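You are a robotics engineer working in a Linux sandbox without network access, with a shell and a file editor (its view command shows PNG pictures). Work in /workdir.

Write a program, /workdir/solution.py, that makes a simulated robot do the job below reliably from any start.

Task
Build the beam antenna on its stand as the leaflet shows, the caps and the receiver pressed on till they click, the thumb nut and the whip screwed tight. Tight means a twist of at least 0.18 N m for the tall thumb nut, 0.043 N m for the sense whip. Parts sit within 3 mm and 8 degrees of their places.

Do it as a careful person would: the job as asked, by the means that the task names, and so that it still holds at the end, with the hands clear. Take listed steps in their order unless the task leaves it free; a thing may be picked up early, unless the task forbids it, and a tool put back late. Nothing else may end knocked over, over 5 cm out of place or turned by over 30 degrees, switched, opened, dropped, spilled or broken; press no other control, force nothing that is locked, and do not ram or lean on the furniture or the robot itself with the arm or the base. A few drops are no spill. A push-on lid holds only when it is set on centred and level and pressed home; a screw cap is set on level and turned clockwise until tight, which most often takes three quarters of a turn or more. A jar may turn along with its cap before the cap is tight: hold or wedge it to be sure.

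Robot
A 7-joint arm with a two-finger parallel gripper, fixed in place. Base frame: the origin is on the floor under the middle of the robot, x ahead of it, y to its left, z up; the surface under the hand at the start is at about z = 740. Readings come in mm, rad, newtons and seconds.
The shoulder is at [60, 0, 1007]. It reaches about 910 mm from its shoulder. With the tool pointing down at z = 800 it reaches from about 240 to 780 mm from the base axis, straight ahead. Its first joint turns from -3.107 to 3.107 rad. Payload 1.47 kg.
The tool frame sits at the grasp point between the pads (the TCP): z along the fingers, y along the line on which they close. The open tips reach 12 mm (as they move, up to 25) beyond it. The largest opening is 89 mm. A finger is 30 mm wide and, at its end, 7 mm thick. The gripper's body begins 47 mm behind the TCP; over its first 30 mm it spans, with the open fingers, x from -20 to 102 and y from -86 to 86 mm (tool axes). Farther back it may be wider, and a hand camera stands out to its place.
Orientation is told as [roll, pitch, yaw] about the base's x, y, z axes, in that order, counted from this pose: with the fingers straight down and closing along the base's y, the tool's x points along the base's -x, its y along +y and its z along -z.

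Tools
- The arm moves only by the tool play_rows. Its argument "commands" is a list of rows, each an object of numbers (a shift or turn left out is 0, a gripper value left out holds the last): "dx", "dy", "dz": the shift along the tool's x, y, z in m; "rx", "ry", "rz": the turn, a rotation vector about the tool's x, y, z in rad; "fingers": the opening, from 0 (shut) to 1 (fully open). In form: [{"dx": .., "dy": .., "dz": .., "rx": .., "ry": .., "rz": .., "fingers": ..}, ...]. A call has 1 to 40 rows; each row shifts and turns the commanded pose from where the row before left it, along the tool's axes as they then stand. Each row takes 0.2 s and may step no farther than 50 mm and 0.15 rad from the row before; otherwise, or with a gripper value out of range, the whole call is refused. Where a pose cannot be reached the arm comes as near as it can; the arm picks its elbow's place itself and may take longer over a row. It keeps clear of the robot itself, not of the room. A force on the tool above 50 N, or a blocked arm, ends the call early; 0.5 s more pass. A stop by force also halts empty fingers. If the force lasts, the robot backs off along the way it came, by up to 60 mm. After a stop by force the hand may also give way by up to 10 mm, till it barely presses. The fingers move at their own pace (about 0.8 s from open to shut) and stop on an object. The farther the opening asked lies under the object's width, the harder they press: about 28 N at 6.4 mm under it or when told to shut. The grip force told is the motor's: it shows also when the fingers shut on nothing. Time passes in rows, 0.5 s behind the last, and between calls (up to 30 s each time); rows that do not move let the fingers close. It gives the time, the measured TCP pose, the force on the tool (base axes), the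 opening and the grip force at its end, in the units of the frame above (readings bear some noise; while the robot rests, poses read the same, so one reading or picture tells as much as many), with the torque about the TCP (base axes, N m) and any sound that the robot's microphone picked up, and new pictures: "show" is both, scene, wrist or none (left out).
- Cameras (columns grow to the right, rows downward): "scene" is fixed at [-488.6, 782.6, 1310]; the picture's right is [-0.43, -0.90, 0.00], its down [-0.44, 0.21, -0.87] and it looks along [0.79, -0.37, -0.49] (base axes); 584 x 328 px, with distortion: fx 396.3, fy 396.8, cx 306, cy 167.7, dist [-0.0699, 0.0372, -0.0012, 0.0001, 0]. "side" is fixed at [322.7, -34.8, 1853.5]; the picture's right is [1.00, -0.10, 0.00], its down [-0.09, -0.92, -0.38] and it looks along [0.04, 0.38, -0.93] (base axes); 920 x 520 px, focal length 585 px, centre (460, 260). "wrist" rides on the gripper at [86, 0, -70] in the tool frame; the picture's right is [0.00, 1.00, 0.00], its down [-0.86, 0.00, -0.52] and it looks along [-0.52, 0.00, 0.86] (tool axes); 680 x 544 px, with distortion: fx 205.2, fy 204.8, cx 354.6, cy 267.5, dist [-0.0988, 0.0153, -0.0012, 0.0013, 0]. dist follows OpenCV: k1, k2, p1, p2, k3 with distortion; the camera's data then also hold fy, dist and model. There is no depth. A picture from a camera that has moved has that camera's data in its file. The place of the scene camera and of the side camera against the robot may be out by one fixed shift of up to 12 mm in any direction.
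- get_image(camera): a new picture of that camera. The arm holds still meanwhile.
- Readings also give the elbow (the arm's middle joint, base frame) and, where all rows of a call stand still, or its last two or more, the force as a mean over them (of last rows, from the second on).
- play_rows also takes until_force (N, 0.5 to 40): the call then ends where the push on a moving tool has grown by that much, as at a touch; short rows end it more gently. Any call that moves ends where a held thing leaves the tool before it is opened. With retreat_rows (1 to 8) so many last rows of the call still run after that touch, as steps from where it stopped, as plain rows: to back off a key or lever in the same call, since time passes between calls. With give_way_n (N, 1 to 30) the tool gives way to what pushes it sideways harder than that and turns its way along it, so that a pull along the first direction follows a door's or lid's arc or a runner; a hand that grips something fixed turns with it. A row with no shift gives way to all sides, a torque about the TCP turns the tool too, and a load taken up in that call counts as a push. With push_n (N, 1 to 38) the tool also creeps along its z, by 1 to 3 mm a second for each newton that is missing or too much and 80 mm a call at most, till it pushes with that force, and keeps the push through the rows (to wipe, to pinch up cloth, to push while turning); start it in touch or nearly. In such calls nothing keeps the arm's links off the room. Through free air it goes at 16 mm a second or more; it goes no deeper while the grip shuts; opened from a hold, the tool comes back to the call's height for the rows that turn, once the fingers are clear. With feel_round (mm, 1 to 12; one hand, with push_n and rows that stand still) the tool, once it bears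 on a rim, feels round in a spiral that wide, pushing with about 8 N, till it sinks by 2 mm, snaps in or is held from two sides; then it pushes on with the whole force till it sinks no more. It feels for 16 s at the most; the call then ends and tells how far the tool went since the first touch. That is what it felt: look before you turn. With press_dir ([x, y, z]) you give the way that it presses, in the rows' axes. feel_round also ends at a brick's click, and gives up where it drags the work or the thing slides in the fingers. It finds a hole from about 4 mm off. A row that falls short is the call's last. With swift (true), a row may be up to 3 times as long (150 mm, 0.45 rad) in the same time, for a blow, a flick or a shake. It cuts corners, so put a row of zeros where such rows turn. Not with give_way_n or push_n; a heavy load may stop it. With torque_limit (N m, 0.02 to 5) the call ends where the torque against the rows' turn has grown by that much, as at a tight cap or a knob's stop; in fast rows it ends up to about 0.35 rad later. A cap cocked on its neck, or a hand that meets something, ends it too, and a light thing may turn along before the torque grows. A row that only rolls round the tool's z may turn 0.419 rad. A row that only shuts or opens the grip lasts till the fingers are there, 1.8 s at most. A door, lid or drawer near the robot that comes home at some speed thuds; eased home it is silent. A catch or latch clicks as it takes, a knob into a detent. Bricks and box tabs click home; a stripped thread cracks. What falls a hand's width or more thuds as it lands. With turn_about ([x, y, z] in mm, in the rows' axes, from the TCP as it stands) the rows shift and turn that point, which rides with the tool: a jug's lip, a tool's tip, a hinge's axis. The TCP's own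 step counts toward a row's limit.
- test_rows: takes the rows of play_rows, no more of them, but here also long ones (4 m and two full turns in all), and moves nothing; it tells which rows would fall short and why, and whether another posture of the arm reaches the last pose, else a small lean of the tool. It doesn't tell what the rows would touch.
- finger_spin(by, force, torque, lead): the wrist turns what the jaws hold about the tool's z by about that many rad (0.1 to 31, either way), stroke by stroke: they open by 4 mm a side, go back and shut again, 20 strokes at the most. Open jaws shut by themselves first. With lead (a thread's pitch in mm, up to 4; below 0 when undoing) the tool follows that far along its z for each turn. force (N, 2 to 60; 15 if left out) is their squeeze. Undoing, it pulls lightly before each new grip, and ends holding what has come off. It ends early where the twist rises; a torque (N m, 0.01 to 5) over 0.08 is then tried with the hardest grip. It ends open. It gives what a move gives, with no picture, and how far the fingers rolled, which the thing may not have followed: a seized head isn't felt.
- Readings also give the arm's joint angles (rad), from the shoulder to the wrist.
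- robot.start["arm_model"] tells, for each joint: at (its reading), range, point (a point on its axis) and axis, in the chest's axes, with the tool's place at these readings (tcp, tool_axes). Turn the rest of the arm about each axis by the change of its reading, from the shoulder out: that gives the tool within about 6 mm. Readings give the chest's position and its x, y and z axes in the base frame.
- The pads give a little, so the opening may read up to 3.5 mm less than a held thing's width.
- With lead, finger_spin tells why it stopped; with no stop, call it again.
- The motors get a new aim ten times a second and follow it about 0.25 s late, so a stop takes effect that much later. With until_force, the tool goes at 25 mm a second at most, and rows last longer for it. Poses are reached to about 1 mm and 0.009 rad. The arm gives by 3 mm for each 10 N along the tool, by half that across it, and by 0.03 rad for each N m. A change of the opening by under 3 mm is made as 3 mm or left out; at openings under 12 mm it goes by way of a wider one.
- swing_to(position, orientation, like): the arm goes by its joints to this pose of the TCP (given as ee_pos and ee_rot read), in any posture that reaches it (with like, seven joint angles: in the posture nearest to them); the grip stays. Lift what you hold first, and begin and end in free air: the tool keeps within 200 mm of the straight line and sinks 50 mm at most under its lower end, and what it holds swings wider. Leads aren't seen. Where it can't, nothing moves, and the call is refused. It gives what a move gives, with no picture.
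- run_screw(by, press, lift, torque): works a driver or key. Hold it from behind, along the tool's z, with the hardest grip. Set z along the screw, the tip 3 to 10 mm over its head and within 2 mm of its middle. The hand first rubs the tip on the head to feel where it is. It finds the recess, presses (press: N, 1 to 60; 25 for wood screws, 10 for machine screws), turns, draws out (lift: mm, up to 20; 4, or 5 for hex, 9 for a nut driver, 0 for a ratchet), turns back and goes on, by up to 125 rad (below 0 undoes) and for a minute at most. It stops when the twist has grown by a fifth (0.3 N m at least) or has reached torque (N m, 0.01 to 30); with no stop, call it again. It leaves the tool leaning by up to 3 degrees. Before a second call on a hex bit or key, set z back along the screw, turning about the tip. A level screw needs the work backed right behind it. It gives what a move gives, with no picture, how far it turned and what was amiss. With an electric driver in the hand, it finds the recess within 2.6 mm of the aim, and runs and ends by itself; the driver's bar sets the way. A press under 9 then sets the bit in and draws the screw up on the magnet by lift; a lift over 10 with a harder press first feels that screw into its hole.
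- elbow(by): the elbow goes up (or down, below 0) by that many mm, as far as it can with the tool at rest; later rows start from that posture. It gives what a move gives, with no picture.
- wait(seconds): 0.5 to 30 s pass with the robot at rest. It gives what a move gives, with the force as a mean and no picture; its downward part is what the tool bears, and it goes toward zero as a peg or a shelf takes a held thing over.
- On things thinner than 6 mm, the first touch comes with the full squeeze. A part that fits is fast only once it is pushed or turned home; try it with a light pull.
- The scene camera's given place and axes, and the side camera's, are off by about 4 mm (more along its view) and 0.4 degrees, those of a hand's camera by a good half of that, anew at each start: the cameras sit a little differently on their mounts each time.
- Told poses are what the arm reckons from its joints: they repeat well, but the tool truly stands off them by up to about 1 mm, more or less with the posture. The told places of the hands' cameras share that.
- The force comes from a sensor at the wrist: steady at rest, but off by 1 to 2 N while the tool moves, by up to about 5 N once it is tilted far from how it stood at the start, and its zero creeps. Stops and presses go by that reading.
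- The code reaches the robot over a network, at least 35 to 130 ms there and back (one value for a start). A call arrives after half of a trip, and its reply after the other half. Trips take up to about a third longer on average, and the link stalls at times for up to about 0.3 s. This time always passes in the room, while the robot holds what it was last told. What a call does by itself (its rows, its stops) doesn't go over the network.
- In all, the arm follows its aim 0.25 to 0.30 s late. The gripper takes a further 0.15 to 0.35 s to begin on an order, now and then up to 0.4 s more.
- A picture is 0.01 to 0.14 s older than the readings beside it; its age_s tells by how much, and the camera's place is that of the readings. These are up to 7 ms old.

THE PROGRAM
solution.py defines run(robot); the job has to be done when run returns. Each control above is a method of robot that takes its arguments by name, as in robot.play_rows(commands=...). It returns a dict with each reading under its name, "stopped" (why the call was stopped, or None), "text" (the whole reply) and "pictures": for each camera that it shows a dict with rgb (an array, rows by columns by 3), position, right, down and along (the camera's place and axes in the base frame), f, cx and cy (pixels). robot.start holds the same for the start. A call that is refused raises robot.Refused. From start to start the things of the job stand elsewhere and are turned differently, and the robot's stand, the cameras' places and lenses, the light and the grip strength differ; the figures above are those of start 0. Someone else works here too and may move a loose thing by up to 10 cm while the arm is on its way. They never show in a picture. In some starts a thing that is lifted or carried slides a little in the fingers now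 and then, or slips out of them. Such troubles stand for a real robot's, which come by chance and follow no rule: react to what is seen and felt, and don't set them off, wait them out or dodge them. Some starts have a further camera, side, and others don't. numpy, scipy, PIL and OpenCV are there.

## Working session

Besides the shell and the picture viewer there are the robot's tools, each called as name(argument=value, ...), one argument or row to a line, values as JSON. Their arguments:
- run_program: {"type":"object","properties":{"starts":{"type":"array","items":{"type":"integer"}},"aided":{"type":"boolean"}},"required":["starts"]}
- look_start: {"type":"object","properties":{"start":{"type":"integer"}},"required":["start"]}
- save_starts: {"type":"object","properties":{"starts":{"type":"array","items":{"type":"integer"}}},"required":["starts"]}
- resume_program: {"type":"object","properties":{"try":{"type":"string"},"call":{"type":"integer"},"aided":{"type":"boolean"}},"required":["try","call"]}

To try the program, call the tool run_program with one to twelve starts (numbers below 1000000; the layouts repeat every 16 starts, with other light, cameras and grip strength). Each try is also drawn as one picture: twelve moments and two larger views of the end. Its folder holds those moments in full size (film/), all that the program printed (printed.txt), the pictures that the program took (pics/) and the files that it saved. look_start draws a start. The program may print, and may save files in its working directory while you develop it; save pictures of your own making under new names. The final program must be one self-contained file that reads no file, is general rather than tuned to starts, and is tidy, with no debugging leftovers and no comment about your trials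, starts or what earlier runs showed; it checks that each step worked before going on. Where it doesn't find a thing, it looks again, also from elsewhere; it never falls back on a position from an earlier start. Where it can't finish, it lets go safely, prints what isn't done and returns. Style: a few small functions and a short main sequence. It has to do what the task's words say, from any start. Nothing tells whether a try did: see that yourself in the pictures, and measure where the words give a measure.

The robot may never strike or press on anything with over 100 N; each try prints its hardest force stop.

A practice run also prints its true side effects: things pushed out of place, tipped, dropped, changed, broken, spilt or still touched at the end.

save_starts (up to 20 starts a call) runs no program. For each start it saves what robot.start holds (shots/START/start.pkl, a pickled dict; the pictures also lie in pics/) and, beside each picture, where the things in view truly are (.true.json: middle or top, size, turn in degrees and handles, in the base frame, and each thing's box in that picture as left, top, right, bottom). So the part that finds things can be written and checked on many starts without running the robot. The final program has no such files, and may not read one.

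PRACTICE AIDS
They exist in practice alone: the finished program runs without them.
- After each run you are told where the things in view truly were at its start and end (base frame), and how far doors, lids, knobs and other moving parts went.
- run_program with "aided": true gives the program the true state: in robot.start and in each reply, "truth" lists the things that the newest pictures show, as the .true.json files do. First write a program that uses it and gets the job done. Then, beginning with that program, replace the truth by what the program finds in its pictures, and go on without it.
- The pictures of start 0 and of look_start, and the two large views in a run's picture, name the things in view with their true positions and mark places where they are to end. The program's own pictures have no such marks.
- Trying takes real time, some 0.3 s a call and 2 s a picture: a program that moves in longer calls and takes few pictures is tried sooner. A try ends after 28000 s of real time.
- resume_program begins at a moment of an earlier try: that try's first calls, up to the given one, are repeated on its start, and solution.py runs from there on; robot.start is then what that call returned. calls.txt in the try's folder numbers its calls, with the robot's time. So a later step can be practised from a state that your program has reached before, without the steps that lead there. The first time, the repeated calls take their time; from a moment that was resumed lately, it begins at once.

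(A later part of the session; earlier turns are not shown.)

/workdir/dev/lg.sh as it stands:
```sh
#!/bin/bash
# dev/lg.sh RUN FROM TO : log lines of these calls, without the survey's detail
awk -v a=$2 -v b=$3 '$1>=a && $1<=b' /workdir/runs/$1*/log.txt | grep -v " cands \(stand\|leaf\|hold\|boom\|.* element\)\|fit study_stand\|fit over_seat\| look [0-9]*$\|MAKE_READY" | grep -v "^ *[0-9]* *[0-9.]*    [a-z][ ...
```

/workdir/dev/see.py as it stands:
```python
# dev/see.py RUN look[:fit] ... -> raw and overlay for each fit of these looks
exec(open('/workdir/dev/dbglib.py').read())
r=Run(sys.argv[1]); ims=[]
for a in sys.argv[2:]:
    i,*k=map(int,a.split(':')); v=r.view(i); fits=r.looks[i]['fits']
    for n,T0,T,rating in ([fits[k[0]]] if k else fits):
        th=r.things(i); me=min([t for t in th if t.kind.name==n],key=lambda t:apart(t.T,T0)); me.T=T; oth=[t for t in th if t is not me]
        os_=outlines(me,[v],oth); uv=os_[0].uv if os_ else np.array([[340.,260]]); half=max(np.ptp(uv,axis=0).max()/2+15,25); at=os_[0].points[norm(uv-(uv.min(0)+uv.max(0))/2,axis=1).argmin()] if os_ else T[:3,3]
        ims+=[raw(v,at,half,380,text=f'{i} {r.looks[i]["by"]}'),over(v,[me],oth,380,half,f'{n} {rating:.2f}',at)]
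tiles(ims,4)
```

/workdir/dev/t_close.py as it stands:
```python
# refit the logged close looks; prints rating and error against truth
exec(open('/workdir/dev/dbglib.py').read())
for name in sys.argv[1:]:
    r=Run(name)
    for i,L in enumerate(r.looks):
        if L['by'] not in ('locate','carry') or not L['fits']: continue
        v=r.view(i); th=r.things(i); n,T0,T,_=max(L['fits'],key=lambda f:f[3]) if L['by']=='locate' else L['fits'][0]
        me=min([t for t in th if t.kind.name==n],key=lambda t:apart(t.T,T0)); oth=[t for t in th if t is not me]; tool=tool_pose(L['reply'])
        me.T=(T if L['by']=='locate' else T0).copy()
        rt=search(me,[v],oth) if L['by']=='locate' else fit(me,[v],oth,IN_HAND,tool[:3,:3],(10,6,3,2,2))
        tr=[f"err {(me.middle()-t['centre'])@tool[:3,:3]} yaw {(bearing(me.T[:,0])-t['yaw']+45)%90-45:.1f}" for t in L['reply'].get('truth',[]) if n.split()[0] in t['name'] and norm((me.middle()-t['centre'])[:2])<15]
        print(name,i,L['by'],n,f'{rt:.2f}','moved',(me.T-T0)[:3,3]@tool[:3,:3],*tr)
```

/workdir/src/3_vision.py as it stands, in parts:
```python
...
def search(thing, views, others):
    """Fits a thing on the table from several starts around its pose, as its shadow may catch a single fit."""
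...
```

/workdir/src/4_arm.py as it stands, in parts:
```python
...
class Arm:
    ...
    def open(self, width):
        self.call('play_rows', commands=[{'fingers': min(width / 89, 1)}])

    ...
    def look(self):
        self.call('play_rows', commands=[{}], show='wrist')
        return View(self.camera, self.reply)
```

```bash
cd /workdir
git init -q 2>/dev/null; printf 'runs\ndata\nshots\nstart*\n' > .gitignore; git add -A >/dev/null 2>&1; git commit -qm "first full successes" 2>&1 | tail -1; cat /tmp/all.txt; dev/lg.sh 033_start1 95 175 150 | grep -v "cands\|n1 look\|swing\|search .* 0\.[0-3]"
```

```text
bash: line 149: git: command not found
 0 sta:54/11 boo:75/0 hol:56/13 lea:73/4 blu:X/24 red:78/0 ora:78/7 yel:79/7 gre:77/0 pur:75/4 rec:61/6 cap:59/15(n6,l0) thu:66/0 whi:78/32 30s
 1 sta:64/0 boo:60/0 hol:56/12 lea:66/7 blu:74/0 red:67/0 ora:67/0 yel:72/7 gre:74/0 pur:66/0 rec:55/7 cap:62/14(n6,l0) thu:47/0!7 whi:83/21 31s
 2 sta:59/13 boo:44/0 hol:62/0 lea:76/16 blu:79/0 red:76/0 ora:72/0 yel:70/0 gre:77/6 pur:73/0 rec:57/6 cap:75/17(n6,l0) thu:61/0 whi:81/30 57s
 3 sta:52/0 boo:64/0 hol:60/0 lea:74/1 blu:76/0 red:75/0 ora:68/0 yel:72/0 gre:73/6 pur:73/0 rec:51/6 cap:68/0(n6,l0) thu:71/0 whi:85/41 54s
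 4 sta:57/12 boo:71/0 hol:69/17 lea:58/12 blu:67/0 red:69/0 ora:68/0 yel:67/7 gre:71/7 pur:58/0 rec:58/4 cap:73/15(n6,l0) thu:49/5!5 whi:70/27 74s
 5 sta:65/9 boo:81/0 hol:55/15 lea:64/13 blu:81/0 red:79/0 ora:70/5 yel:76/8 gre:80/6 pur:78/0 rec:57/6 cap:78/16(n6,l0) thu:76/0 whi:76/20 74s
 6 sta:53/6 boo:79/0 hol:59/8 lea:82/5 blu:73/0 red:81/0 ora:74/0 yel:82/8 gre:78/7 pur:82/5 rec:51/7 cap:69/14(n6,l0) thu:78/0 whi:81/37 45s
 7 sta:53/1 boo:79/0 hol:67/8 lea:70/19 blu:83/0 red:82/0 ora:78/6 yel:71/5 gre:81/6 pur:79/6 rec:59/8!4 cap:72/2(n6,l0) thu:80/0 whi:84/18 41s
 8 sta:61/13 boo:73/0 hol:66/17 lea:77/12 blu:78/0 red:81/0 ora:72/7 yel:78/0 gre:79/0 pur:75/0 rec:67/0 cap:80/11(n5,l0) thu:76/8 whi:81/26 57s
 9 sta:56/0 boo:77/0 hol:57/0 lea:78/14 blu:81/0 red:82/0 ora:78/4 yel:78/6 gre:78/8 pur:82/0 rec:63/5 cap:84/0(n6,l0) thu:66/0 whi:86/30 60s
10 sta:55/12 boo:83/0 hol:47/5 lea:68/4 blu:82/0 red:77/0 ora:75/0 yel:79/7 gre:83/6 pur:78/0 rec:73/5 cap:71/4(n6,l0) thu:78/0 whi:83/0 44s
11 sta:62/10 boo:77/0 hol:61/16 lea:71/9 blu:79/0 red:73/0 ora:76/5 yel:78/8 gre:75/0 pur:77/6 rec:61/7 cap:82/17(n6,l0) thu:82/0 whi:88/3 47s
12 sta:63/0 boo:80/0 hol:55/0 lea:72/16 blu:80/0 red:77/0 ora:71/0 yel:74/0 gre:77/0 pur:81/8 rec:67/6 cap:79/11(n6,l0) thu:74/0 whi:90/11 48s
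13 sta:55/11 boo:54/0 hol:65/16 lea:59/12 blu:69/0 red:70/0 ora:59/5 yel:71/0 gre:69/9 pur:71/7 rec:54/7 cap:70/13(n6,l0) thu:54/22 whi:79/22 46s
14 sta:62/7 boo:63/0 hol:37/13 lea:67/4 blu:69/0 red:69/0 ora:65/0 yel:70/0 gre:66/7 pur:70/0 rec:44/7 cap:58/15(n6,l0) thu:65/0 whi:79/0 47s
15 sta:59/14 boo:72/0 hol:58/0 lea:82/15 blu:81/0 red:79/0 ora:73/8 yel:75/0 gre:69/5 pur:77/8 rec:65/5 cap:82/14(n6,l0) thu:59/0 whi:79/29 47s
95 . play_ n1 o30 [462.1 401.4 771.5] y45.1 t18.1 F [ 0.  -0.4  0.2] o 29.4 0.1
96 . play_ n2 [462.0 401.4 815.5] y45.1 t18.1 F [-0.3 -0.5 -0.3] o 29.4 0.1
96 RESTAGE whip[328.9 353.2 748.3] y-111.3 t93.0
96 GRASP whip[328.9 353.2 748.3] y-111.3 t93.0
97 . play_ n3 [461.5 400.7 903.1] y45.0 t18.1 F [ 0.4 -0.4 -0.3] o 29.4 0.0
98 . play_ n1 o24 [461.1 400.9 903.3] y45.0 t18.2 F [ 0.2 -0.1 -0.1] o 24.5 0.0
100 . play_ n3 [283.1 371.5 815.4] y-21.1 t44.8 F [ 0.4 -0.2  0. ] o 24.5 0.1
100 LOCATE whip[328.9 353.2 748.3] y-111.3 t93.0
102 . play_ n1 [283.5 370.8 815.8] y-20.7 t45.0 F [ 0.3 -0.8  0.1] o 24.5 0.1
103 . play_ n9 F4 [283.9 370.2 770.5] y-20.7 t45.0 F [-0.1 -0.4 -0.3] o 24.5 0.1
104 . play_ n1 o0 [283.8 370.0 770.4] y-20.7 t45.0 F [-0.1 -0.7 -0.4] o 10.5 27.8
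104 plan width 10.3 grip [-0.0 24.7 48.6] y90.0 t48.0 target [402.0 106.0 740.0] y-60.0 t0.0
104 CARRY
105 . play_ n5 [283.5 369.6 906.9] y-20.7 t44.9 F [ 0.4 -0.3  0.2] o 10.5 27.8
107 . play_ n5 [423.2 118.3 800.5] y30.0 t48.1 F [-0.2 -0.2  0.1] o 10.5 27.8
108 fit carry whip 0.71 [402.4 106.3 753.8] y-60.2 t0.2 moved [0.78 0.25 1.54] turned 0.1 TRUTH err [0.43 0.26 0.76] yaw 34.0 tilt 1
109 . play_ n8 F3 [422.8 118.2 787.8] y30.0 t48.2 F [-0.2 -0.2  0.5] o 10.5 28.1 stopped in row 8: the force on the tool changed by as much as was ask
109 RELEASE
110 . play_ n1 o24 [422.8 118.2 787.7] y30.0 t48.2 F [0.1 0.3 0.2] o 23.9 0.1
111 . play_ n2 [422.8 118.3 833.0] y30.0 t48.1 F [-0.4 -0.2  0.2] o 23.9 0.1
111 MOUNT_NEXT boom
111 GRASP boom[342.9 90.7 740.4] y-91.1 t0.8
112 . play_ n3 [421.9 117.9 918.9] y30.0 t48.2 F [-0.2 -0.2 -0.3] o 23.9 0.0
113 . play_ n1 o30 [421.9 117.9 918.8] y30.0 t48.2 F [-0.3 -0.1 -0.1] o 30.1 0.1
115 . play_ n3 [343.9 140.8 813.4] y89.0 t0.8 F [-0.2 -0.2 -0.1] o 30.1 0.1
115 LOCATE boom[342.9 90.7 740.4] y-91.1 t0.8
117 . play_ n1 [343.8 140.7 813.5] y89.0 t0.8 F [ 0.1 -0.3  0.5] o 30.1 0.0
118 . play_ n9 F4 [343.6 140.3 768.1] y89.0 t0.8 F [-0.2 -0.3  0.3] o 30.1 0.1
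119 . play_ n1 o0 [343.4 140.1 768.4] y89.0 t0.4 F [-1.  -0.2  1. ] o 16.1 27.9
119 plan width 16 grip [-49.6 -0.0 28.1] y-180.0 t0.0 target [522.8 39.6 789.6] y-90.1 t0.1
119 INSERT
119 CARRY
120 . play_ n5 [343.5 140.9 902.8] y89.0 t0.5 F [ 0.2 -0.5 -1.4] o 16.1 28.4
122 . play_ n2 [523.3 88.9 854.2] y89.7 t0.2 F [-0.1 -0.4 -0.9] o 16.1 28.4
123 fit carry boom 0.39 [522.6 39.0 825.3] y-90.2 t0.1 moved [-0.15 -0.2  -0.92] turned 0.1 TRUTH err [-0.42  0.07  2.28] yaw -90.0 tilt 1
123 fit insert stand 0.65 [522.8 39.2 739.6] y-89.7 t0.1 moved [ 0.04 -0.38  0.03] turned 0.5 
124 . play_ n1 [522.8 88.8 846.0] y90.2 t0.1 F [-0.1 -0.4 -1. ] o 16.1 28.3
125 . play_ n15 F4 [522.9 88.9 821.5] y90.1 t0.7 F [-0.5  0.2  0.1] o 16.1 28.0 stopped in row 15: the force on the tool changed by as much as was ask
125 RELEASE
126 . play_ n1 o24 [522.9 88.7 821.4] y90.1 t0.3 F [-0.1 -0.2  0.2] o 24.5 0.0
127 . play_ n2 [522.7 88.7 867.0] y90.1 t0.3 F [-0.3 -0.5  0.1] o 24.5 0.0
127 INSPECT boom[522.9 39.2 789.6] y-89.7 t0.1
128 fit inspect stand 0.66 [522.8 39.5 739.6] y-90.8 t0.2 moved [-0.    0.22 -0.01] turned 1.1 
128 fit inspect boom 0.61 [522.8 39.1 790.2] y-89.8 t0.2 moved [-0.08 -0.27  0.63] turned 1.0 TRUTH err [-0.16  0.13  0.18] yaw -90.0 tilt 0
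128 MOUNT_NEXT thumb nut
128 GRASP thumb nut[394.0 418.0 740.0] y-120.0 t0.0
129 . play_ n2 [523.2 88.9 899.8] y90.1 t0.3 F [-0.1  0.   0. ] o 24.5 0.0
130 . play_ n1 o39 [523.2 88.9 899.8] y90.1 t0.3 F [-0.3 -0.2  0.2] o 39.1 0.1
132 . play_ n3 [394.5 418.1 831.9] y90.1 t0.3 F [-0.3 -0.4  0.1] o 39.1 0.1
132 LOCATE thumb nut[394.0 418.0 740.0] y-120.0 t0.0
134 . play_ n1 [392.5 418.5 831.8] y91.1 t0.3 F [ 0.1 -0.4  0. ] o 39.1 0.0
135 . play_ n9 F4 [392.6 418.3 786.9] y91.1 t0.3 F [-0.3 -0.5  0.4] o 39.1 0.1
136 . play_ n1 o0 [392.6 418.3 787.0] y91.1 t0.3 F [-0.3 -0.4  0.2] o 25.1 27.8
136 plan width 25 grip [0.1 0.0 47.0] y-150.0 t0.0 target [522.9 39.3 805.6] y149.3 t0.2
136 INSERT
136 CARRY
137 . play_ n5 [392.7 418.4 921.6] y91.1 t0.1 F [-0.4 -0.3 -0.2] o 25.1 28.0
139 . play_ n2 [523.2 39.1 874.1] y-0.6 t0.2 F [ 0.  -0.2 -0.2] o 24.5 28.0
140 fit carry thumb nut 0.76 [523.2 38.8 827.4] y149.4 t0.8 moved [ 0.2  -0.35  0.39] turned 0.8 TRUTH err [-0.06 -0.18 -0.12] yaw -132.0 tilt 0
140 fit insert stand 0.54 [522.8 39.5 739.6] y-90.0 t0.3 moved [-0.04  0.04  0.01] turned 0.8 
141 . play_ n1 [523.0 39.2 864.1] y-0.1 t0.7 F [-0.2 -0.4  0.1] o 24.5 27.8
142 . play_ n4 F4 [523.1 39.7 858.2] y-0.1 t0.7 F [-0.2 -0.2  0. ] o 24.5 27.9 stopped in row 4: the force on the tool changed by as much as was aske
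142 SCREW
143 . finge [523.4 39.6 856.2] y24.2 t1.5 F [-0.3 -0.3 -0.1] o 37.2 0.1 fingers rolled: 9.006 strokes: 5
144 . play_ n1 [523.6 39.4 856.2] y24.2 t0.9 F [-0.5 -0.3  0.3] o 37.2 0.0
145 . finge [523.3 39.7 854.1] y-131.9 t0.5 F [-0.4 -0.2  0. ] o 37.2 0.0 fingers rolled: 9.006 strokes: 4
146 . play_ n1 [523.3 39.7 854.1] y-131.9 t0.7 F [-0.2 -0.7  0. ] o 37.2 0.0
147 . finge [523.1 39.5 852.4] y-107.7 t0.8 F [-0.1 -0.9  0.1] o 37.2 0.1 fingers rolled: 9.006 strokes: 4
148 . play_ n1 [523.1 39.5 852.4] y-107.7 t0.8 F [-0.1 -0.7  0. ] o 37.2 0.0
149 . finge [523.0 39.4 851.0] y-83.6 t0.9 F [ 0.  -0.6  0.5] o 37.2 0.1 fingers rolled: 9.006 strokes: 4
150 . play_ n1 [523.1 39.4 851.0] y-83.6 t1.1 F [ 0.3 -0.8  0.2] o 37.2 0.0
151 . finge [523.2 39.9 850.8] y37.5 t1.1 F [ 0.  -0.7 -0.1] o 37.2 0.0 fingers rolled: 1.885 strokes: 3 stopped: the twist at the wrist rose to the t
152 . play_ n1 [523.3 38.6 850.6] y37.5 t0.7 F [ 0.4 -0.8  0.3] o 37.2 0.0
153 . finge [523.1 39.6 850.8] y35.3 t0.5 F [-0.1 -0.7  0.4] o 37.2 0.0 fingers rolled: 0.017 strokes: 2 stopped: the twist at the wrist rose to the t
153 RELEASE
154 . play_ n1 o33 [523.1 39.7 850.8] y35.3 t0.5 F [-0.1 -0.8  0.2] o 33.2 0.0
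155 . play_ n2 [522.8 39.6 895.3] y35.3 t0.5 F [ 0.3 -0.4 -0.3] o 33.2 0.1
155 INSPECT thumb nut[522.8 39.1 805.6] y-90.0 t0.3
156 fit inspect stand 0.52 [522.7 39.0 739.7] y-89.7 t0.0 moved [-0.05 -0.51  0.09] turned 0.4 
156 fit inspect thumb nut 0.75 [522.4 39.4 805.3] y-89.6 t0.3 moved [-0.42  0.45 -0.39] turned 0.3 TRUTH err [-0.55 -0.56 -0.2 ] yaw -160.0 tilt 0
156 MOUNT_NEXT blue element
156 GRASP blue element[507.9 -281.5 739.9] y0.1 t0.1
157 . play_ n1 [522.7 39.7 899.8] y35.3 t0.6 F [ 0.3 -0.9  0.2] o 33.2 0.1
158 . play_ n1 o36 [522.7 39.7 899.9] y35.3 t0.5 F [-0.2 -0.8  0.1] o 36.3 0.0
160 . play_ n3 [507.7 -281.5 812.8] y89.9 t0.1 F [ 0.3 -0.7  0.1] o 36.3 0.1
160 LOCATE blue element[507.9 -281.5 739.9] y0.1 t0.1
162 . play_ n1 [507.7 -281.5 813.0] y89.9 t0.1 F [ 0.  -0.6  0.1] o 36.3 0.1
163 . play_ n9 F4 [507.7 -281.3 768.5] y89.9 t0.1 F [ 0.4 -0.6  0.1] o 36.3 0.0
164 . play_ n1 o0 [507.8 -281.4 768.5] y90.4 t0.2 F [-0.4 -0.5  0. ] o 22.0 27.8
164 plan width 22 grip [0.0 -0.2 28.6] y90.0 t0.0 target [522.1 189.0 805.7] y-89.7 t0.0
164 INSERT
164 CARRY
165 . play_ n5 [507.6 -280.6 903.4] y90.4 t0.2 F [-0.5 -0.1 -0.3] o 22.0 28.4
167 . play_ n2 [521.5 189.6 869.4] y0.4 t0.3 F [-0.1 -0.3 -0.3] o 22.0 28.5
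168 fit carry blue element 0.67 [521.7 188.6 840.5] y-89.7 t0.4 moved [-0.08 -0.28  0.28] turned 0.2 TRUTH err [-0.29 -0.39  0.51] yaw 90.0 tilt 0
168 fit insert stand 0.61 [522.8 38.8 739.8] y-89.7 t0.1 moved [ 0.08 -0.17  0.12] turned 0.1 
169 . play_ n1 [521.3 188.9 858.5] y0.4 t0.3 F [ 0.1 -1.1  0.1] o 22.0 28.1
170 . play_ n13 F4 [521.9 188.9 834.3] y0.4 t0.3 F [ 0.5 -0.6  0.6] o 22.0 27.9 stopped in row 13: the force on the tool changed by as much as was ask
170 RELEASE
171 . play_ n1 o30 [521.8 188.8 834.3] y0.4 t0.3 F [ 0.1 -0.5  0.3] o 29.4 0.0
172 . play_ n2 [521.8 188.7 879.0] y0.4 t0.2 F [ 0.1 -0.7  0.1] o 29.4 0.1
172 INSPECT blue element[522.0 188.9 805.8] y-89.7 t0.1
173 fit inspect stand 0.58 [523.0 39.0 739.9] y-89.7 t0.2 moved [0.24 0.16 0.04] turned 0.1 
173 fit inspect blue element 0.79 [522.3 188.8 805.8] y-89.7 t0.2 moved [-0.06 -0.31  0.27] turned 0.3 TRUTH err [ 0.28 -0.21 -0.13] yaw 90.0 tilt 0
173 MOUNT_NEXT red element
173 GRASP red element[276.8 -249.9 740.2] y169.8 t0.1
174 . play_ n1 [521.8 188.7 899.3] y0.4 t0.3 F [-0.1 -0.6  0.3] o 29.4 0.1
175 . play_ n1 o36 [522.1 189.3 899.8] y0.3 t0.0 F [-0.3 -0.7 -0.2] o 35.6 0.0
```

View /workdir/runs/033_start1/film.png

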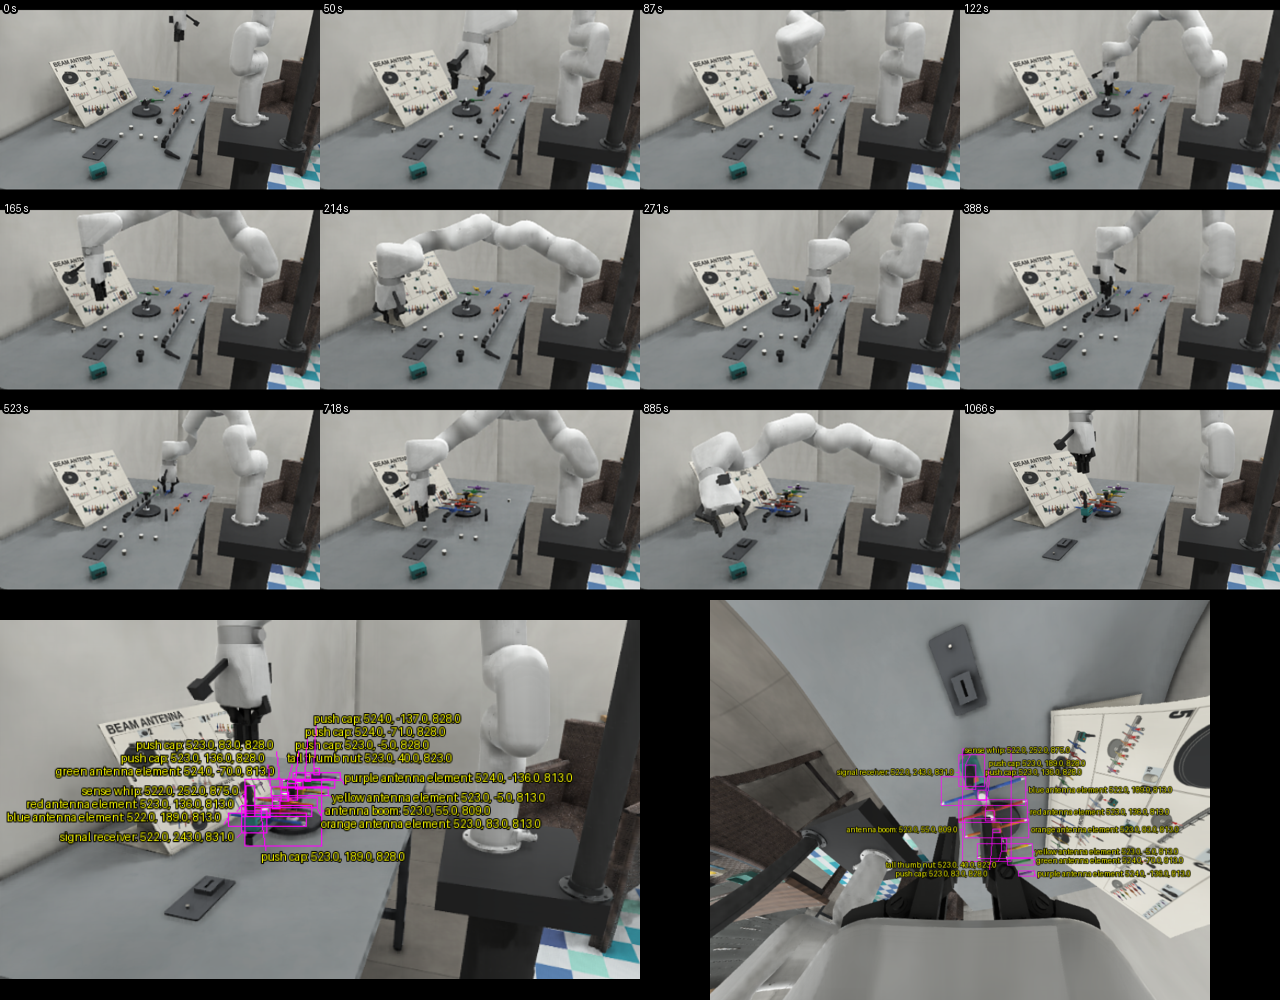

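```bash
cd /workdir; cat > dev/summ.py <<'E'
# one-line evidence per run: snaps, torque stops, insert tries, min ratings, setbacks
import sys,glob,re
for d in sorted([x for a in sys.argv[1:] for x in glob.glob(f'/workdir/runs/{a}*')],key=lambda d:(d.split('/')[-1][:3],int(d.split('start')[-1]))):
    L=open(d+'/log.txt').read().split('\n'); ph=None; step=None; snaps=[]; tries={}; tq=0; r={}; mf=0; rest=0; sq=[]
    for l in L:
        w=l.split()
        if len(w)<3: continue
        if w[2].isupper() and w[2]!='SETBACK':
            if w[2]=='MOUNT_NEXT': step=' '.join(w[3:4])+'@'+w[0]
            if w[2] in('INSERT','PRESS','SCREW','SQUEEZE','RELEASE','INSPECT','GRASP','LET_GO'): ph=w[2]
            if w[2]=='PRESS': snaps.append('-')
            if w[2]=='RESTAGE': rest+=1
        if w[2]=='.':
            m=re.search(r'F \[\s*(\S+)\s+(\S+)\s+(\S+)\s*\]',l)
            if ph=='PRESS' and 'snap' in l: snaps[-1]=f'{float(m[3]):.0f}'
            elif ph=='SQUEEZE' and ' o0 ' in l: sq.append(('snap' if 'snap' in l else 'nosnap')+l.split(' o ')[1].split()[0])
            elif 'snap' in l: sq.append('snap in '+ph)
            if ph=='INSERT' and ' F4 ' in l: tries[step]=tries.get(step,0)+1
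            if 'twist at the wrist' in l: tq+=1
            if 'thud' in l: sq.append('thud@'+w[0])
            if 'REFUSED' in l: sq.append('refused@'+w[0])
        m=re.search(r'fit (\w+) ([a-z ]+) (-?\d\.\d\d) ',l)
        if m and m[1] in('carry','insert','inspect'):
            k=m[1][:4]+('A' if m[2]=='stand' else ''); r[k]=min(r.get(k,(9,)),(float(m[3]),m[2].split()[0]+'@'+w[0]))
    print(d.split('/')[-1],'restaged',rest,'snapN',','.join(snaps),sq,'tq',tq,'retries',{k:v for k,v in tries.items() if v>1},' '.join(f'{k}:{v[0]:.2f}({v[1]})' for k,v in r.items()))
E
python3 dev/summ.py 033; dev/lg.sh 033_start1 405 467 170 | grep -v "cands\|n1 look\|swing\|search .* 0\.[0-3]"
```

```text
033_start1 restaged 6 snapN 8,8,9,10,6,8 ['snap55.5'] tq 4 retries {} carr:0.34(cap@376) inseA:0.49(stand@400) inspA:0.52(stand@156) insp:0.25(cap@413)
033_start2 restaged 4 snapN 7,8,8,8,9,7 ['snap55.5'] tq 4 retries {'purple@245': 5} carr:0.00(orange@174) inseA:0.13(stand@174) inspA:0.46(stand@446) insp:0.32(cap@427)
033_start3 restaged 10 snapN 9,8,8,8,8,8 ['thud@93', 'thud@308', 'snap55.6'] tq 4 retries {'red@217': 7, 'green@280': 2} carr:0.24(cap@80) inseA:0.50(stand@572) inspA:0.56(stand@200) insp:0.27(cap@516)
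405 . play_ n1 [525.7 -137.6 848.7] y-29.7 t3.5 F [ 1.4 -4.3  5.4] o 15.5 28.1
406 . play_ n1 [525.7 -137.5 848.6] y-29.7 t3.5 F [ 1.2 -4.4  6.9] o 15.5 27.3
407 . play_ n1 [526.0 -137.5 848.5] y-29.7 t3.5 F [ 0.9 -4.2  6.7] o 15.5 28.2
408 . play_ n1 [526.0 -137.5 848.4] y-29.7 t3.4 F [ 0.6 -5.4  8.3] o 15.5 27.6
409 . play_ n1 [525.9 -138.0 847.8] y-29.8 t3.1 F [ 3.1 -6.2  7.9] o 15.5 28.1 heard: snap
410 . play_ n2 [525.9 -138.1 847.8] y-29.7 t3.6 F [ 2.7 -3.9  2.1] o 15.5 27.7
410 RELEASE
411 . play_ n1 o24 [524.6 -137.2 846.5] y-29.7 t3.9 F [ 0.2 -1.4 -0.1] o 23.9 0.2
412 . play_ n2 [524.9 -137.3 892.2] y-29.7 t3.8 F [ 0.1 -1.1  0.4] o 23.9 0.1
412 INSPECT cap[524.1 -136.7 819.9] y-89.6 t0.1
413 fit inspect stand 0.53 [522.8 39.1 740.0] y-89.7 t0.1 moved [ 0.   -0.23 -0.06] turned 0.1 
413 fit inspect cap 0.25 [523.8 -137.0 819.3] y-89.7 t0.4 moved [ 0.1   0.03 -0.46] turned 0.5 TRUTH err [-0.21  0.05 -1.23] yaw -153.0 tilt 0
413 MOUNT_NEXT receiver
413 GRASP receiver[470.6 529.0 755.4] y52.8 t90.0
414 . play_ n1 [524.9 -137.2 901.4] y-29.7 t3.8 F [ 0.1 -1.7  0.1] o 23.9 0.1
415 . play_ n1 o58 [524.9 -137.4 901.5] y-29.7 t3.8 F [-0.1 -1.4  0.1] o 58.0 0.0
418 . play_ n3 [490.3 513.6 813.5] y142.8 t52.7 F [-0.1 -1.5  0. ] o 58.0 0.0
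418 LOCATE receiver[470.6 529.0 755.4] y52.8 t90.0
419 search receiver 0.42 [492.4 511.3 756.0] y-127.9 t90.0 moved [ -9.56 -12.18  -0.04] TRUTH err [-2.41  1.47 -0.03] yaw 52.0
420 . play_ n1 [490.1 513.5 813.5] y142.3 t52.6 F [ 0.2 -1.2 -0.1] o 58.0 0.1
421 . play_ n9 F4 [490.4 513.2 768.6] y142.3 t52.6 F [-0.1 -1.2  0. ] o 58.0 0.1
422 . play_ n1 o0 [490.5 513.3 768.8] y142.3 t52.6 F [ 0.1 -1.   0.2] o 44.0 27.2
422 plan width 44 grip [0.0 13.4 25.3] y90.0 t37.5 target [521.9 243.0 816.3] y-89.7 t0.1
422 INSERT
422 CARRY
423 . play_ n5 [490.9 512.4 904.7] y142.3 t52.6 F [ 0.  -1.   0.3] o 44.0 27.1
425 . play_ n2 [535.6 243.0 859.9] y-0.0 t37.5 F [ 0.4 -1.1  0.1] o 44.0 27.0
426 fit carry receiver 0.43 [521.3 242.8 832.0] y-89.9 t1.1 moved [-0.61  0.08 -2.37] turned 1.1 TRUTH err [-1.04 -0.2   1.04] yaw -90.0 tilt 2
426 fit insert stand 0.59 [521.9 38.9 740.2] y-89.7 t0.1 moved [-0.91 -0.23  0.18] turned 0.0 
427 . play_ n1 [535.6 243.0 853.5] y0.2 t38.6 F [ 0.  -1.4 -0.1] o 44.0 28.2
428 . play_ n4 F4 [535.7 243.0 845.8] y0.2 t38.6 F [-0.1 -1.3  1.2] o 44.0 28.0
428 RELEASE
429 . play_ n1 o52 [535.6 243.2 844.1] y0.2 t38.7 F [-0.1 -0.9 -0.1] o 52.1 0.2
430 . play_ n2 [535.4 242.9 890.2] y0.2 t38.6 F [ 0.  -1.1 -0.2] o 52.1 0.1
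430 INSPECT receiver[521.0 242.8 816.4] y-89.7 t0.1
431 fit inspect stand 0.53 [522.7 39.1 740.1] y-89.7 t0.1 moved [ 0.77  0.25 -0.03] turned 0.1 
431 fit inspect receiver 0.51 [521.4 242.8 817.7] y-90.2 t0.3 moved [-0.19 -0.2   1.04] turned 0.6 TRUTH err [-0.59 -0.18  0.68] yaw -90.0 tilt 0
431 SQUEEZE receiver[521.4 242.8 817.7] y-90.2 t0.3
432 . play_ n1 [535.6 243.0 902.5] y0.2 t38.6 F [-0.2 -1.3  0.4] o 52.1 0.0
433 . play_ n1 o72 [535.7 243.1 902.7] y0.2 t38.6 F [-0.1 -1.2 -0.1] o 71.9 0.1
437 . play_ n6 [452.8 242.1 832.3] y80.3 t78.0 F [ 0.4 -1.5 -0.3] o 71.9 0.1
438 . play_ n13 F4 [500.7 233.7 822.3] y80.3 t77.9 F [ 0.4 -1.9  0.3] o 71.9 0.1
439 . play_ n1 o0 [500.1 233.7 821.6] y80.4 t77.8 F [ 0.3 -1.6 -4.1] o 55.5 27.8 heard: snap
440 . play_ n1 o72 [500.2 233.8 821.5] y80.4 t77.7 F [ 0.3 -1.8 -0.2] o 71.6 0.2
441 . play_ n6 [452.3 241.9 832.7] y80.5 t77.7 F [ 0.5 -1.8 -0.1] o 71.6 0.1
441 MOUNT_NEXT whip
441 GRASP whip[402.0 106.0 740.0] y-60.0 t0.0
442 . play_ n4 [452.3 241.5 943.6] y80.4 t77.6 F [ 0.5 -1.3  0.2] o 71.6 0.0
443 . play_ n1 o24 [452.5 241.6 943.6] y80.4 t78.0 F [ 0.6 -1.2 -0.1] o 24.5 0.1
446 . play_ n2 [402.8 105.8 843.6] y45.2 t0.3 F [ 0.  -1.2  0. ] o 24.5 0.1
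446 LOCATE whip[402.0 106.0 740.0] y-60.0 t0.0
447 search whip 0.84 [402.5 107.0 740.0] y-68.2 t0.0 moved [ 0.52  0.99 -0.01] TRUTH err [ 0.54 -0.03 -0.01] yaw 34.0
447 search whip 0.64 [407.4 111.8 748.5] y-45.4 t93.0 moved [-4.91 -5.24 -0.03]
448 . play_ n2 [403.0 106.8 843.9] y36.7 t0.1 F [ 0.3 -1.2  0.1] o 24.5 0.0
449 . play_ n9 F4 [402.8 106.7 798.7] y36.7 t0.1 F [ 0.3 -1.4  0.3] o 24.5 0.1
450 . play_ n1 o0 [402.8 106.7 798.8] y36.7 t0.1 F [ 0.3 -1.7  0.3] o 10.8 27.9
450 plan width 10.3 grip [-0.0 0.0 58.8] y105.0 t0.0 target [521.5 251.9 846.7] y-89.7 t0.1
450 INSERT
450 CARRY
451 . play_ n5 [402.2 106.9 934.2] y36.7 t0.1 F [ 0.1 -1.5  0.3] o 10.8 27.9
453 . play_ n1 [521.4 251.9 924.0] y15.5 t0.3 F [ 0.3 -1.3  0.2] o 10.8 27.6
454 fit carry whip 0.69 [521.0 252.1 865.2] y-89.5 t0.5 moved [-0.2   0.11  0.28] turned 0.3 TRUTH err [ 0.12 -0.12  0.17] yaw 13.0 tilt 1
454 fit insert stand 0.53 [522.7 39.1 741.0] y-89.7 t0.2 moved [ 0.04 -0.09  0.87] turned 0.3 
455 . play_ n1 [522.6 252.6 913.9] y15.5 t0.3 F [ 0.  -1.2 -0.2] o 10.8 27.0
456 . play_ n4 F4 [522.2 252.4 907.9] y15.5 t0.3 F [-0.2 -1.3  0.9] o 10.8 27.9 stopped in row 4: the force on the tool changed by as much as was aske
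456 SCREW
457 . finge [522.8 252.8 906.4] y39.6 t0.8 F [-0.1 -1.  -0.1] o 16.4 0.1 fingers rolled: 9.006 strokes: 5
458 . play_ n1 [522.2 252.7 906.5] y39.5 t0.5 F [ 0.1 -1.2  0. ] o 16.4 0.1
459 . finge [523.4 252.2 904.3] y-116.5 t1.0 F [-0.2 -1.6 -0.1] o 16.4 0.0 fingers rolled: 9.006 strokes: 4
460 . play_ n1 [522.2 251.7 904.1] y-116.6 t0.3 F [ 0.2 -1.5  0.2] o 16.4 0.0
461 . finge [522.5 251.9 904.2] y75.0 t0.7 F [ 0.  -1.   0.3] o 16.4 0.1 fingers rolled: 0.541 strokes: 2 stopped: the twist at the wrist rose to the torque asked for
462 . play_ n1 [522.0 252.9 904.2] y75.0 t0.7 F [-0.1 -1.1  0.1] o 16.4 0.0
463 . finge [522.4 253.0 904.1] y70.2 t0.1 F [ 0.1 -0.8 -0.2] o 17.1 0.0 fingers rolled: 0.017 strokes: 2 stopped: the twist at the wrist rose to the torque asked for
463 RELEASE
464 . play_ n1 o18 [522.4 253.0 904.1] y70.2 t0.1 F [-0.2 -0.8  0.1] o 17.1 0.0
465 . play_ n2 [522.5 252.9 948.9] y70.2 t0.1 F [-0.2 -1.7  0.2] o 17.1 0.1
465 INSPECT whip[521.9 252.2 846.7] y-89.7 t0.2
466 fit inspect stand 0.53 [522.6 39.4 741.0] y-89.7 t0.2 moved [-0.14  0.38 -0.03] turned 0.1 
466 fit inspect whip 0.52 [522.0 252.6 846.8] y-89.7 t0.0 moved [ 0.22 -0.05  0.26] turned 0.3 TRUTH err [-0.01  0.63  0.75] yaw 16.0 tilt 0
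466 LET_GO
467 . play_ n2 [522.4 252.8 1008.1] y70.2 t0.1 F [ 0.1 -1.4  0.1] o 17.1 0.0
```

```bash
cd /workdir; f() { dev/lg.sh "$@" 175 | grep -v "cands\|swing\|search .* 0\.[01]"; echo; }; f 033_start2 166 176; f 033_start2 254 268; f 033_start3 226 242;  f 033_start3 38 41; dev/lg.sh 033_start1 396 404 170; grep -h "^ *\(174\|257\) .* look [0-9]*$" runs/033_start2/log.txt;  grep -h "^ *\(41\|22[0-9]\) .* look [0-9]*$" runs/033_start3/log.txt
```

```text
166 . play_ n3 [572.8 -204.6 813.5] y-19.0 t0.0 F [ 0.   0.3 -0.1] o 35.5 0.1
166 LOCATE orange element[568.6 -203.0 740.4] y70.9 t0.1
167 . play_ n1 look [572.7 -204.6 813.9] y-19.0 t0.1 F [-0.2  0.2 -0.4] o 35.5 0.0
168 . play_ n1 [572.7 -204.6 813.9] y-19.0 t0.1 F [-0.2  0.4 -0.2] o 35.5 0.1
169 . play_ n9 F4 [572.6 -204.2 767.8] y-19.0 t0.1 F [-0.2  0.3 -0.1] o 35.5 0.1
170 . play_ n1 o0 [572.6 -204.3 767.9] y-19.0 t0.1 F [-0.4  0.1 -0.1] o 22.0 28.0
170 plan width 22 grip [0.0 -4.0 27.7] y-90.0 t0.3 target [522.8 -16.6 805.6] y89.8 t0.2
170 INSERT
170 CARRY
171 . play_ n5 [572.5 -203.7 905.4] y-19.0 t0.0 F [ 0.1  0.2 -1.3] o 22.0 27.9
173 . play_ n2 [527.0 -16.2 867.5] y-0.1 t0.5 F [ 0.1  0.3 -0.6] o 22.0 27.9
174 . play_ n1 look [526.8 -16.6 867.1] y-0.1 t0.5 F [-0.1  0.2 -0.5] o 22.0 28.0
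174 fit carry orange element 0.00 [523.1 -15.9 837.1] y90.0 t0.6 moved [ 0.32  0.8  -2.27] turned 0.7 TRUTH err [0.02 0.11 1.14] yaw -90.0 tilt 39
174 fit insert stand 0.13 [520.2 -60.9 739.6] y-92.7 t0.3 moved [-2.33 -0.17 -0.14] turned 2.6 
174 SETBACK the antenna is not where it was
174 LET_GO
175 . play_ n2 [526.6 -16.3 902.7] y-0.1 t0.5 F [ 0.   0.6 -0.7] o 22.0 28.1

254 . play_ n5 [369.9 -336.1 903.2] y3.3 t0.2 F [ 0.2  0.3 -0.2] o 22.0 28.5
256 . play_ n2 [493.3 -236.2 869.2] y-7.1 t0.2 F [ 0.1  0.5 -0.6] o 22.0 28.4
257 . play_ n1 look [493.5 -236.1 869.5] y-7.1 t0.2 F [ 0.   0.6 -0.5] o 22.0 28.4
257 fit carry purple element 0.64 [493.4 -236.4 841.1] y82.9 t0.2 moved [-0.14 -0.26  0.02] turned 0.1 TRUTH err [-0.55 -0.39  0.16] yaw 83.0 tilt 0
257 fit insert stand 0.64 [515.0 -61.0 740.7] y-97.1 t0.1 moved [-0.1   0.35 -0.04] turned 0.1 
258 . play_ n1 [493.4 -235.6 860.0] y-7.1 t0.2 F [-0.1  0.5 -0.3] o 22.0 28.4
259 . play_ n13 F4 [493.6 -235.7 846.3] y-7.1 t0.3 F [-0.1  1.   0. ] o 22.0 28.1 stopped in row 9: the force on the tool changed by as much as was aske
260 . play_ n6 F4 [493.6 -235.8 846.3] y-7.1 t0.2 F [0.  0.9 0.2] o 22.0 27.7 stopped in row 3: the force on the tool changed by as much as was aske
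261 . play_ n1 [493.5 -236.5 860.1] y-7.1 t0.2 F [ 0.5  0.7 -0.3] o 22.0 27.7
262 . play_ n1 [494.1 -235.2 859.8] y-7.1 t0.2 F [ 0.1  0.3 -0.3] o 22.0 28.1
263 . play_ n13 F4 [494.0 -234.9 847.2] y-7.1 t0.3 F [-0.6  0.6  0.1] o 22.0 28.3 stopped in row 9: the force on the tool changed by as much as was aske
264 . play_ n7 F4 [493.9 -235.2 847.1] y-7.1 t0.3 F [-0.6  0.6  0.3] o 22.0 27.5 stopped in row 2: the force on the tool changed by as much as was aske
265 . play_ n1 [494.2 -235.3 860.0] y-7.1 t0.2 F [ 0.3  0.4 -0.4] o 22.0 27.9
266 . play_ n1 [492.3 -235.2 860.2] y-7.1 t0.2 F [ 0.1  0.5 -0.6] o 22.0 27.7
267 . play_ n13 F4 [492.6 -234.8 834.5] y-7.1 t0.2 F [0.4 0.6 0.1] o 22.0 28.0 stopped in row 13: the force on the tool changed by as much as was ask
267 RELEASE
268 . play_ n1 o30 [492.6 -234.8 834.5] y-7.1 t0.2 F [ 0.3  0.6 -0.1] o 29.5 0.0

226 . play_ n5 [524.3 -31.1 902.7] y-44.0 t0.1 F [ 0.3 -0.9  0.1] o 22.1 28.0
228 . play_ n2 [379.0 431.2 868.3] y45.8 t0.2 F [ 0.3 -0.8  0.4] o 22.1 27.1
229 . play_ n1 look [378.8 431.0 868.2] y45.8 t0.2 F [ 0.3 -0.9  0.4] o 22.1 27.6
229 fit carry red element 0.71 [378.7 431.3 840.0] y135.7 t0.5 moved [-0.14  0.34 -0.28] turned 0.6 TRUTH err [-0.3   0.32  0.03] yaw -44.0 tilt 0
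229 fit insert stand 0.60 [447.6 362.9 739.8] y-44.1 t0.2 moved [-0.09 -0.37 -0.01] turned 0.1 
230 . play_ n1 [378.5 429.5 858.5] y45.8 t0.6 F [ 0.2 -1.   0.3] o 22.1 28.0
231 . play_ n13 F4 [378.3 429.9 845.6] y45.8 t0.6 F [-0.2 -0.8  0.7] o 22.1 27.7 stopped in row 9: the force on the tool changed by as much as was aske
232 . play_ n7 F4 [378.3 429.9 845.6] y45.8 t0.6 F [-0.1 -0.9  0.7] o 22.1 27.8 stopped in row 3: the force on the tool changed by as much as was aske
233 . play_ n1 [378.6 429.4 858.2] y45.8 t0.6 F [ 0.3 -0.6  0.7] o 22.1 27.8
234 . play_ n1 [379.7 430.6 858.5] y45.8 t0.6 F [ 0.2 -0.8  0.5] o 22.1 28.6
235 . play_ n13 F4 [379.6 430.3 853.0] y45.8 t0.6 F [-0.3 -1.4  0.7] o 22.1 28.2 stopped in row 5: the force on the tool changed by as much as was aske
236 . play_ n11 F4 [379.7 430.3 853.1] y45.8 t0.6 F [ 0.  -1.3  1. ] o 22.1 27.8 stopped in row 3: the force on the tool changed by as much as was aske
237 . play_ n1 [379.8 430.4 858.3] y45.8 t0.6 F [ 0.3 -0.9  0.3] o 22.1 28.0
238 . play_ n1 [377.8 431.8 858.1] y45.8 t0.6 F [ 0.3 -0.9  0.3] o 22.1 28.1
239 . play_ n13 F4 [377.9 430.9 845.8] y45.8 t0.6 F [-0.3 -1.1  0.7] o 22.1 28.1 stopped in row 9: the force on the tool changed by as much as was aske
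240 . play_ n7 F4 [377.9 430.8 845.7] y45.8 t0.6 F [ 0.  -1.2  1. ] o 22.1 27.8 stopped in row 3: the force on the tool changed by as much as was aske
241 . play_ n1 [377.7 431.2 858.2] y45.8 t0.6 F [ 0.3 -0.8  0.6] o 22.1 27.8
242 . play_ n1 [377.6 429.7 858.7] y45.8 t0.7 F [ 0.4 -0.7  0.5] o 22.1 28.3

40 . play_ n3 [526.5 222.5 812.0] y93.6 t0.2 F [0.1 0.  0.5] o 35.9 0.0
40 LOCATE orange element[526.3 222.8 739.7] y3.5 t0.1
41 . play_ n1 look [526.4 222.4 812.3] y93.6 t0.2 F [-0.3 -0.2  0.2] o 35.9 0.1
41 SETBACK the orange element is not where it was
41 LET_GO

396 . play_ n1 o0 [460.0 399.5 767.7] y8.2 t0.3 F [ 0.3 -1.3  0.2] o 15.5 28.3
396 plan width 16 grip [-0.0 0.0 27.7] y120.0 t0.0 target [524.0 -136.7 819.9] y-149.6 t0.1
396 INSERT
396 CARRY
397 . play_ n5 [459.4 399.4 901.9] y8.2 t0.2 F [ 0.6 -1.6 -0.2] o 15.5 28.0
398 . swing [524.8 -135.6 903.0] y-29.6 t0.2 F [ 0.3 -1.7  0.6] o 15.5 27.9 [-0.26  0.12 -0.02  2.09  0.    0.94  0.23]
399 . play_ n2 [524.3 -136.7 867.8] y-29.7 t0.2 F [ 0.1 -1.5  0.4] o 15.5 27.6
400 . play_ n1 look [524.3 -136.6 867.8] y-29.7 t0.2 F [ 0.  -1.5  0.7] o 15.5 27.8
400 fit carry cap 0.44 [524.4 -136.7 840.7] y-149.7 t3.6 moved [ 0.15 -0.11  0.65] turned 3.7 TRUTH err [-0.05 -0.47  0.23] yaw -153.0 tilt 0
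400 fit insert stand 0.49 [522.8 39.4 740.1] y-89.6 t0.1 moved [0.18 0.08 0.21] turned 0.1 
401 . play_ n1 [525.5 -137.5 858.0] y-29.6 t3.9 F [ 0.  -1.2  0.1] o 15.5 27.8
402 . play_ n6 F4 [525.9 -137.8 849.1] y-29.7 t3.8 F [ 0.4 -3.4  2.7] o 15.5 28.1
402 PRESS
403 . play_ n1 [525.8 -137.7 849.0] y-29.6 t3.6 F [ 1.6 -3.4  3.8] o 15.5 27.5
404 . play_ n1 [525.8 -137.7 848.8] y-29.6 t3.6 F [ 1.  -3.6  5.3] o 15.5 27.9
 174  522.7        look 29
 257  673.3        look 45
  41  105.9            look 10
 222  655.1        look 41
 229  665.9        look 42
```

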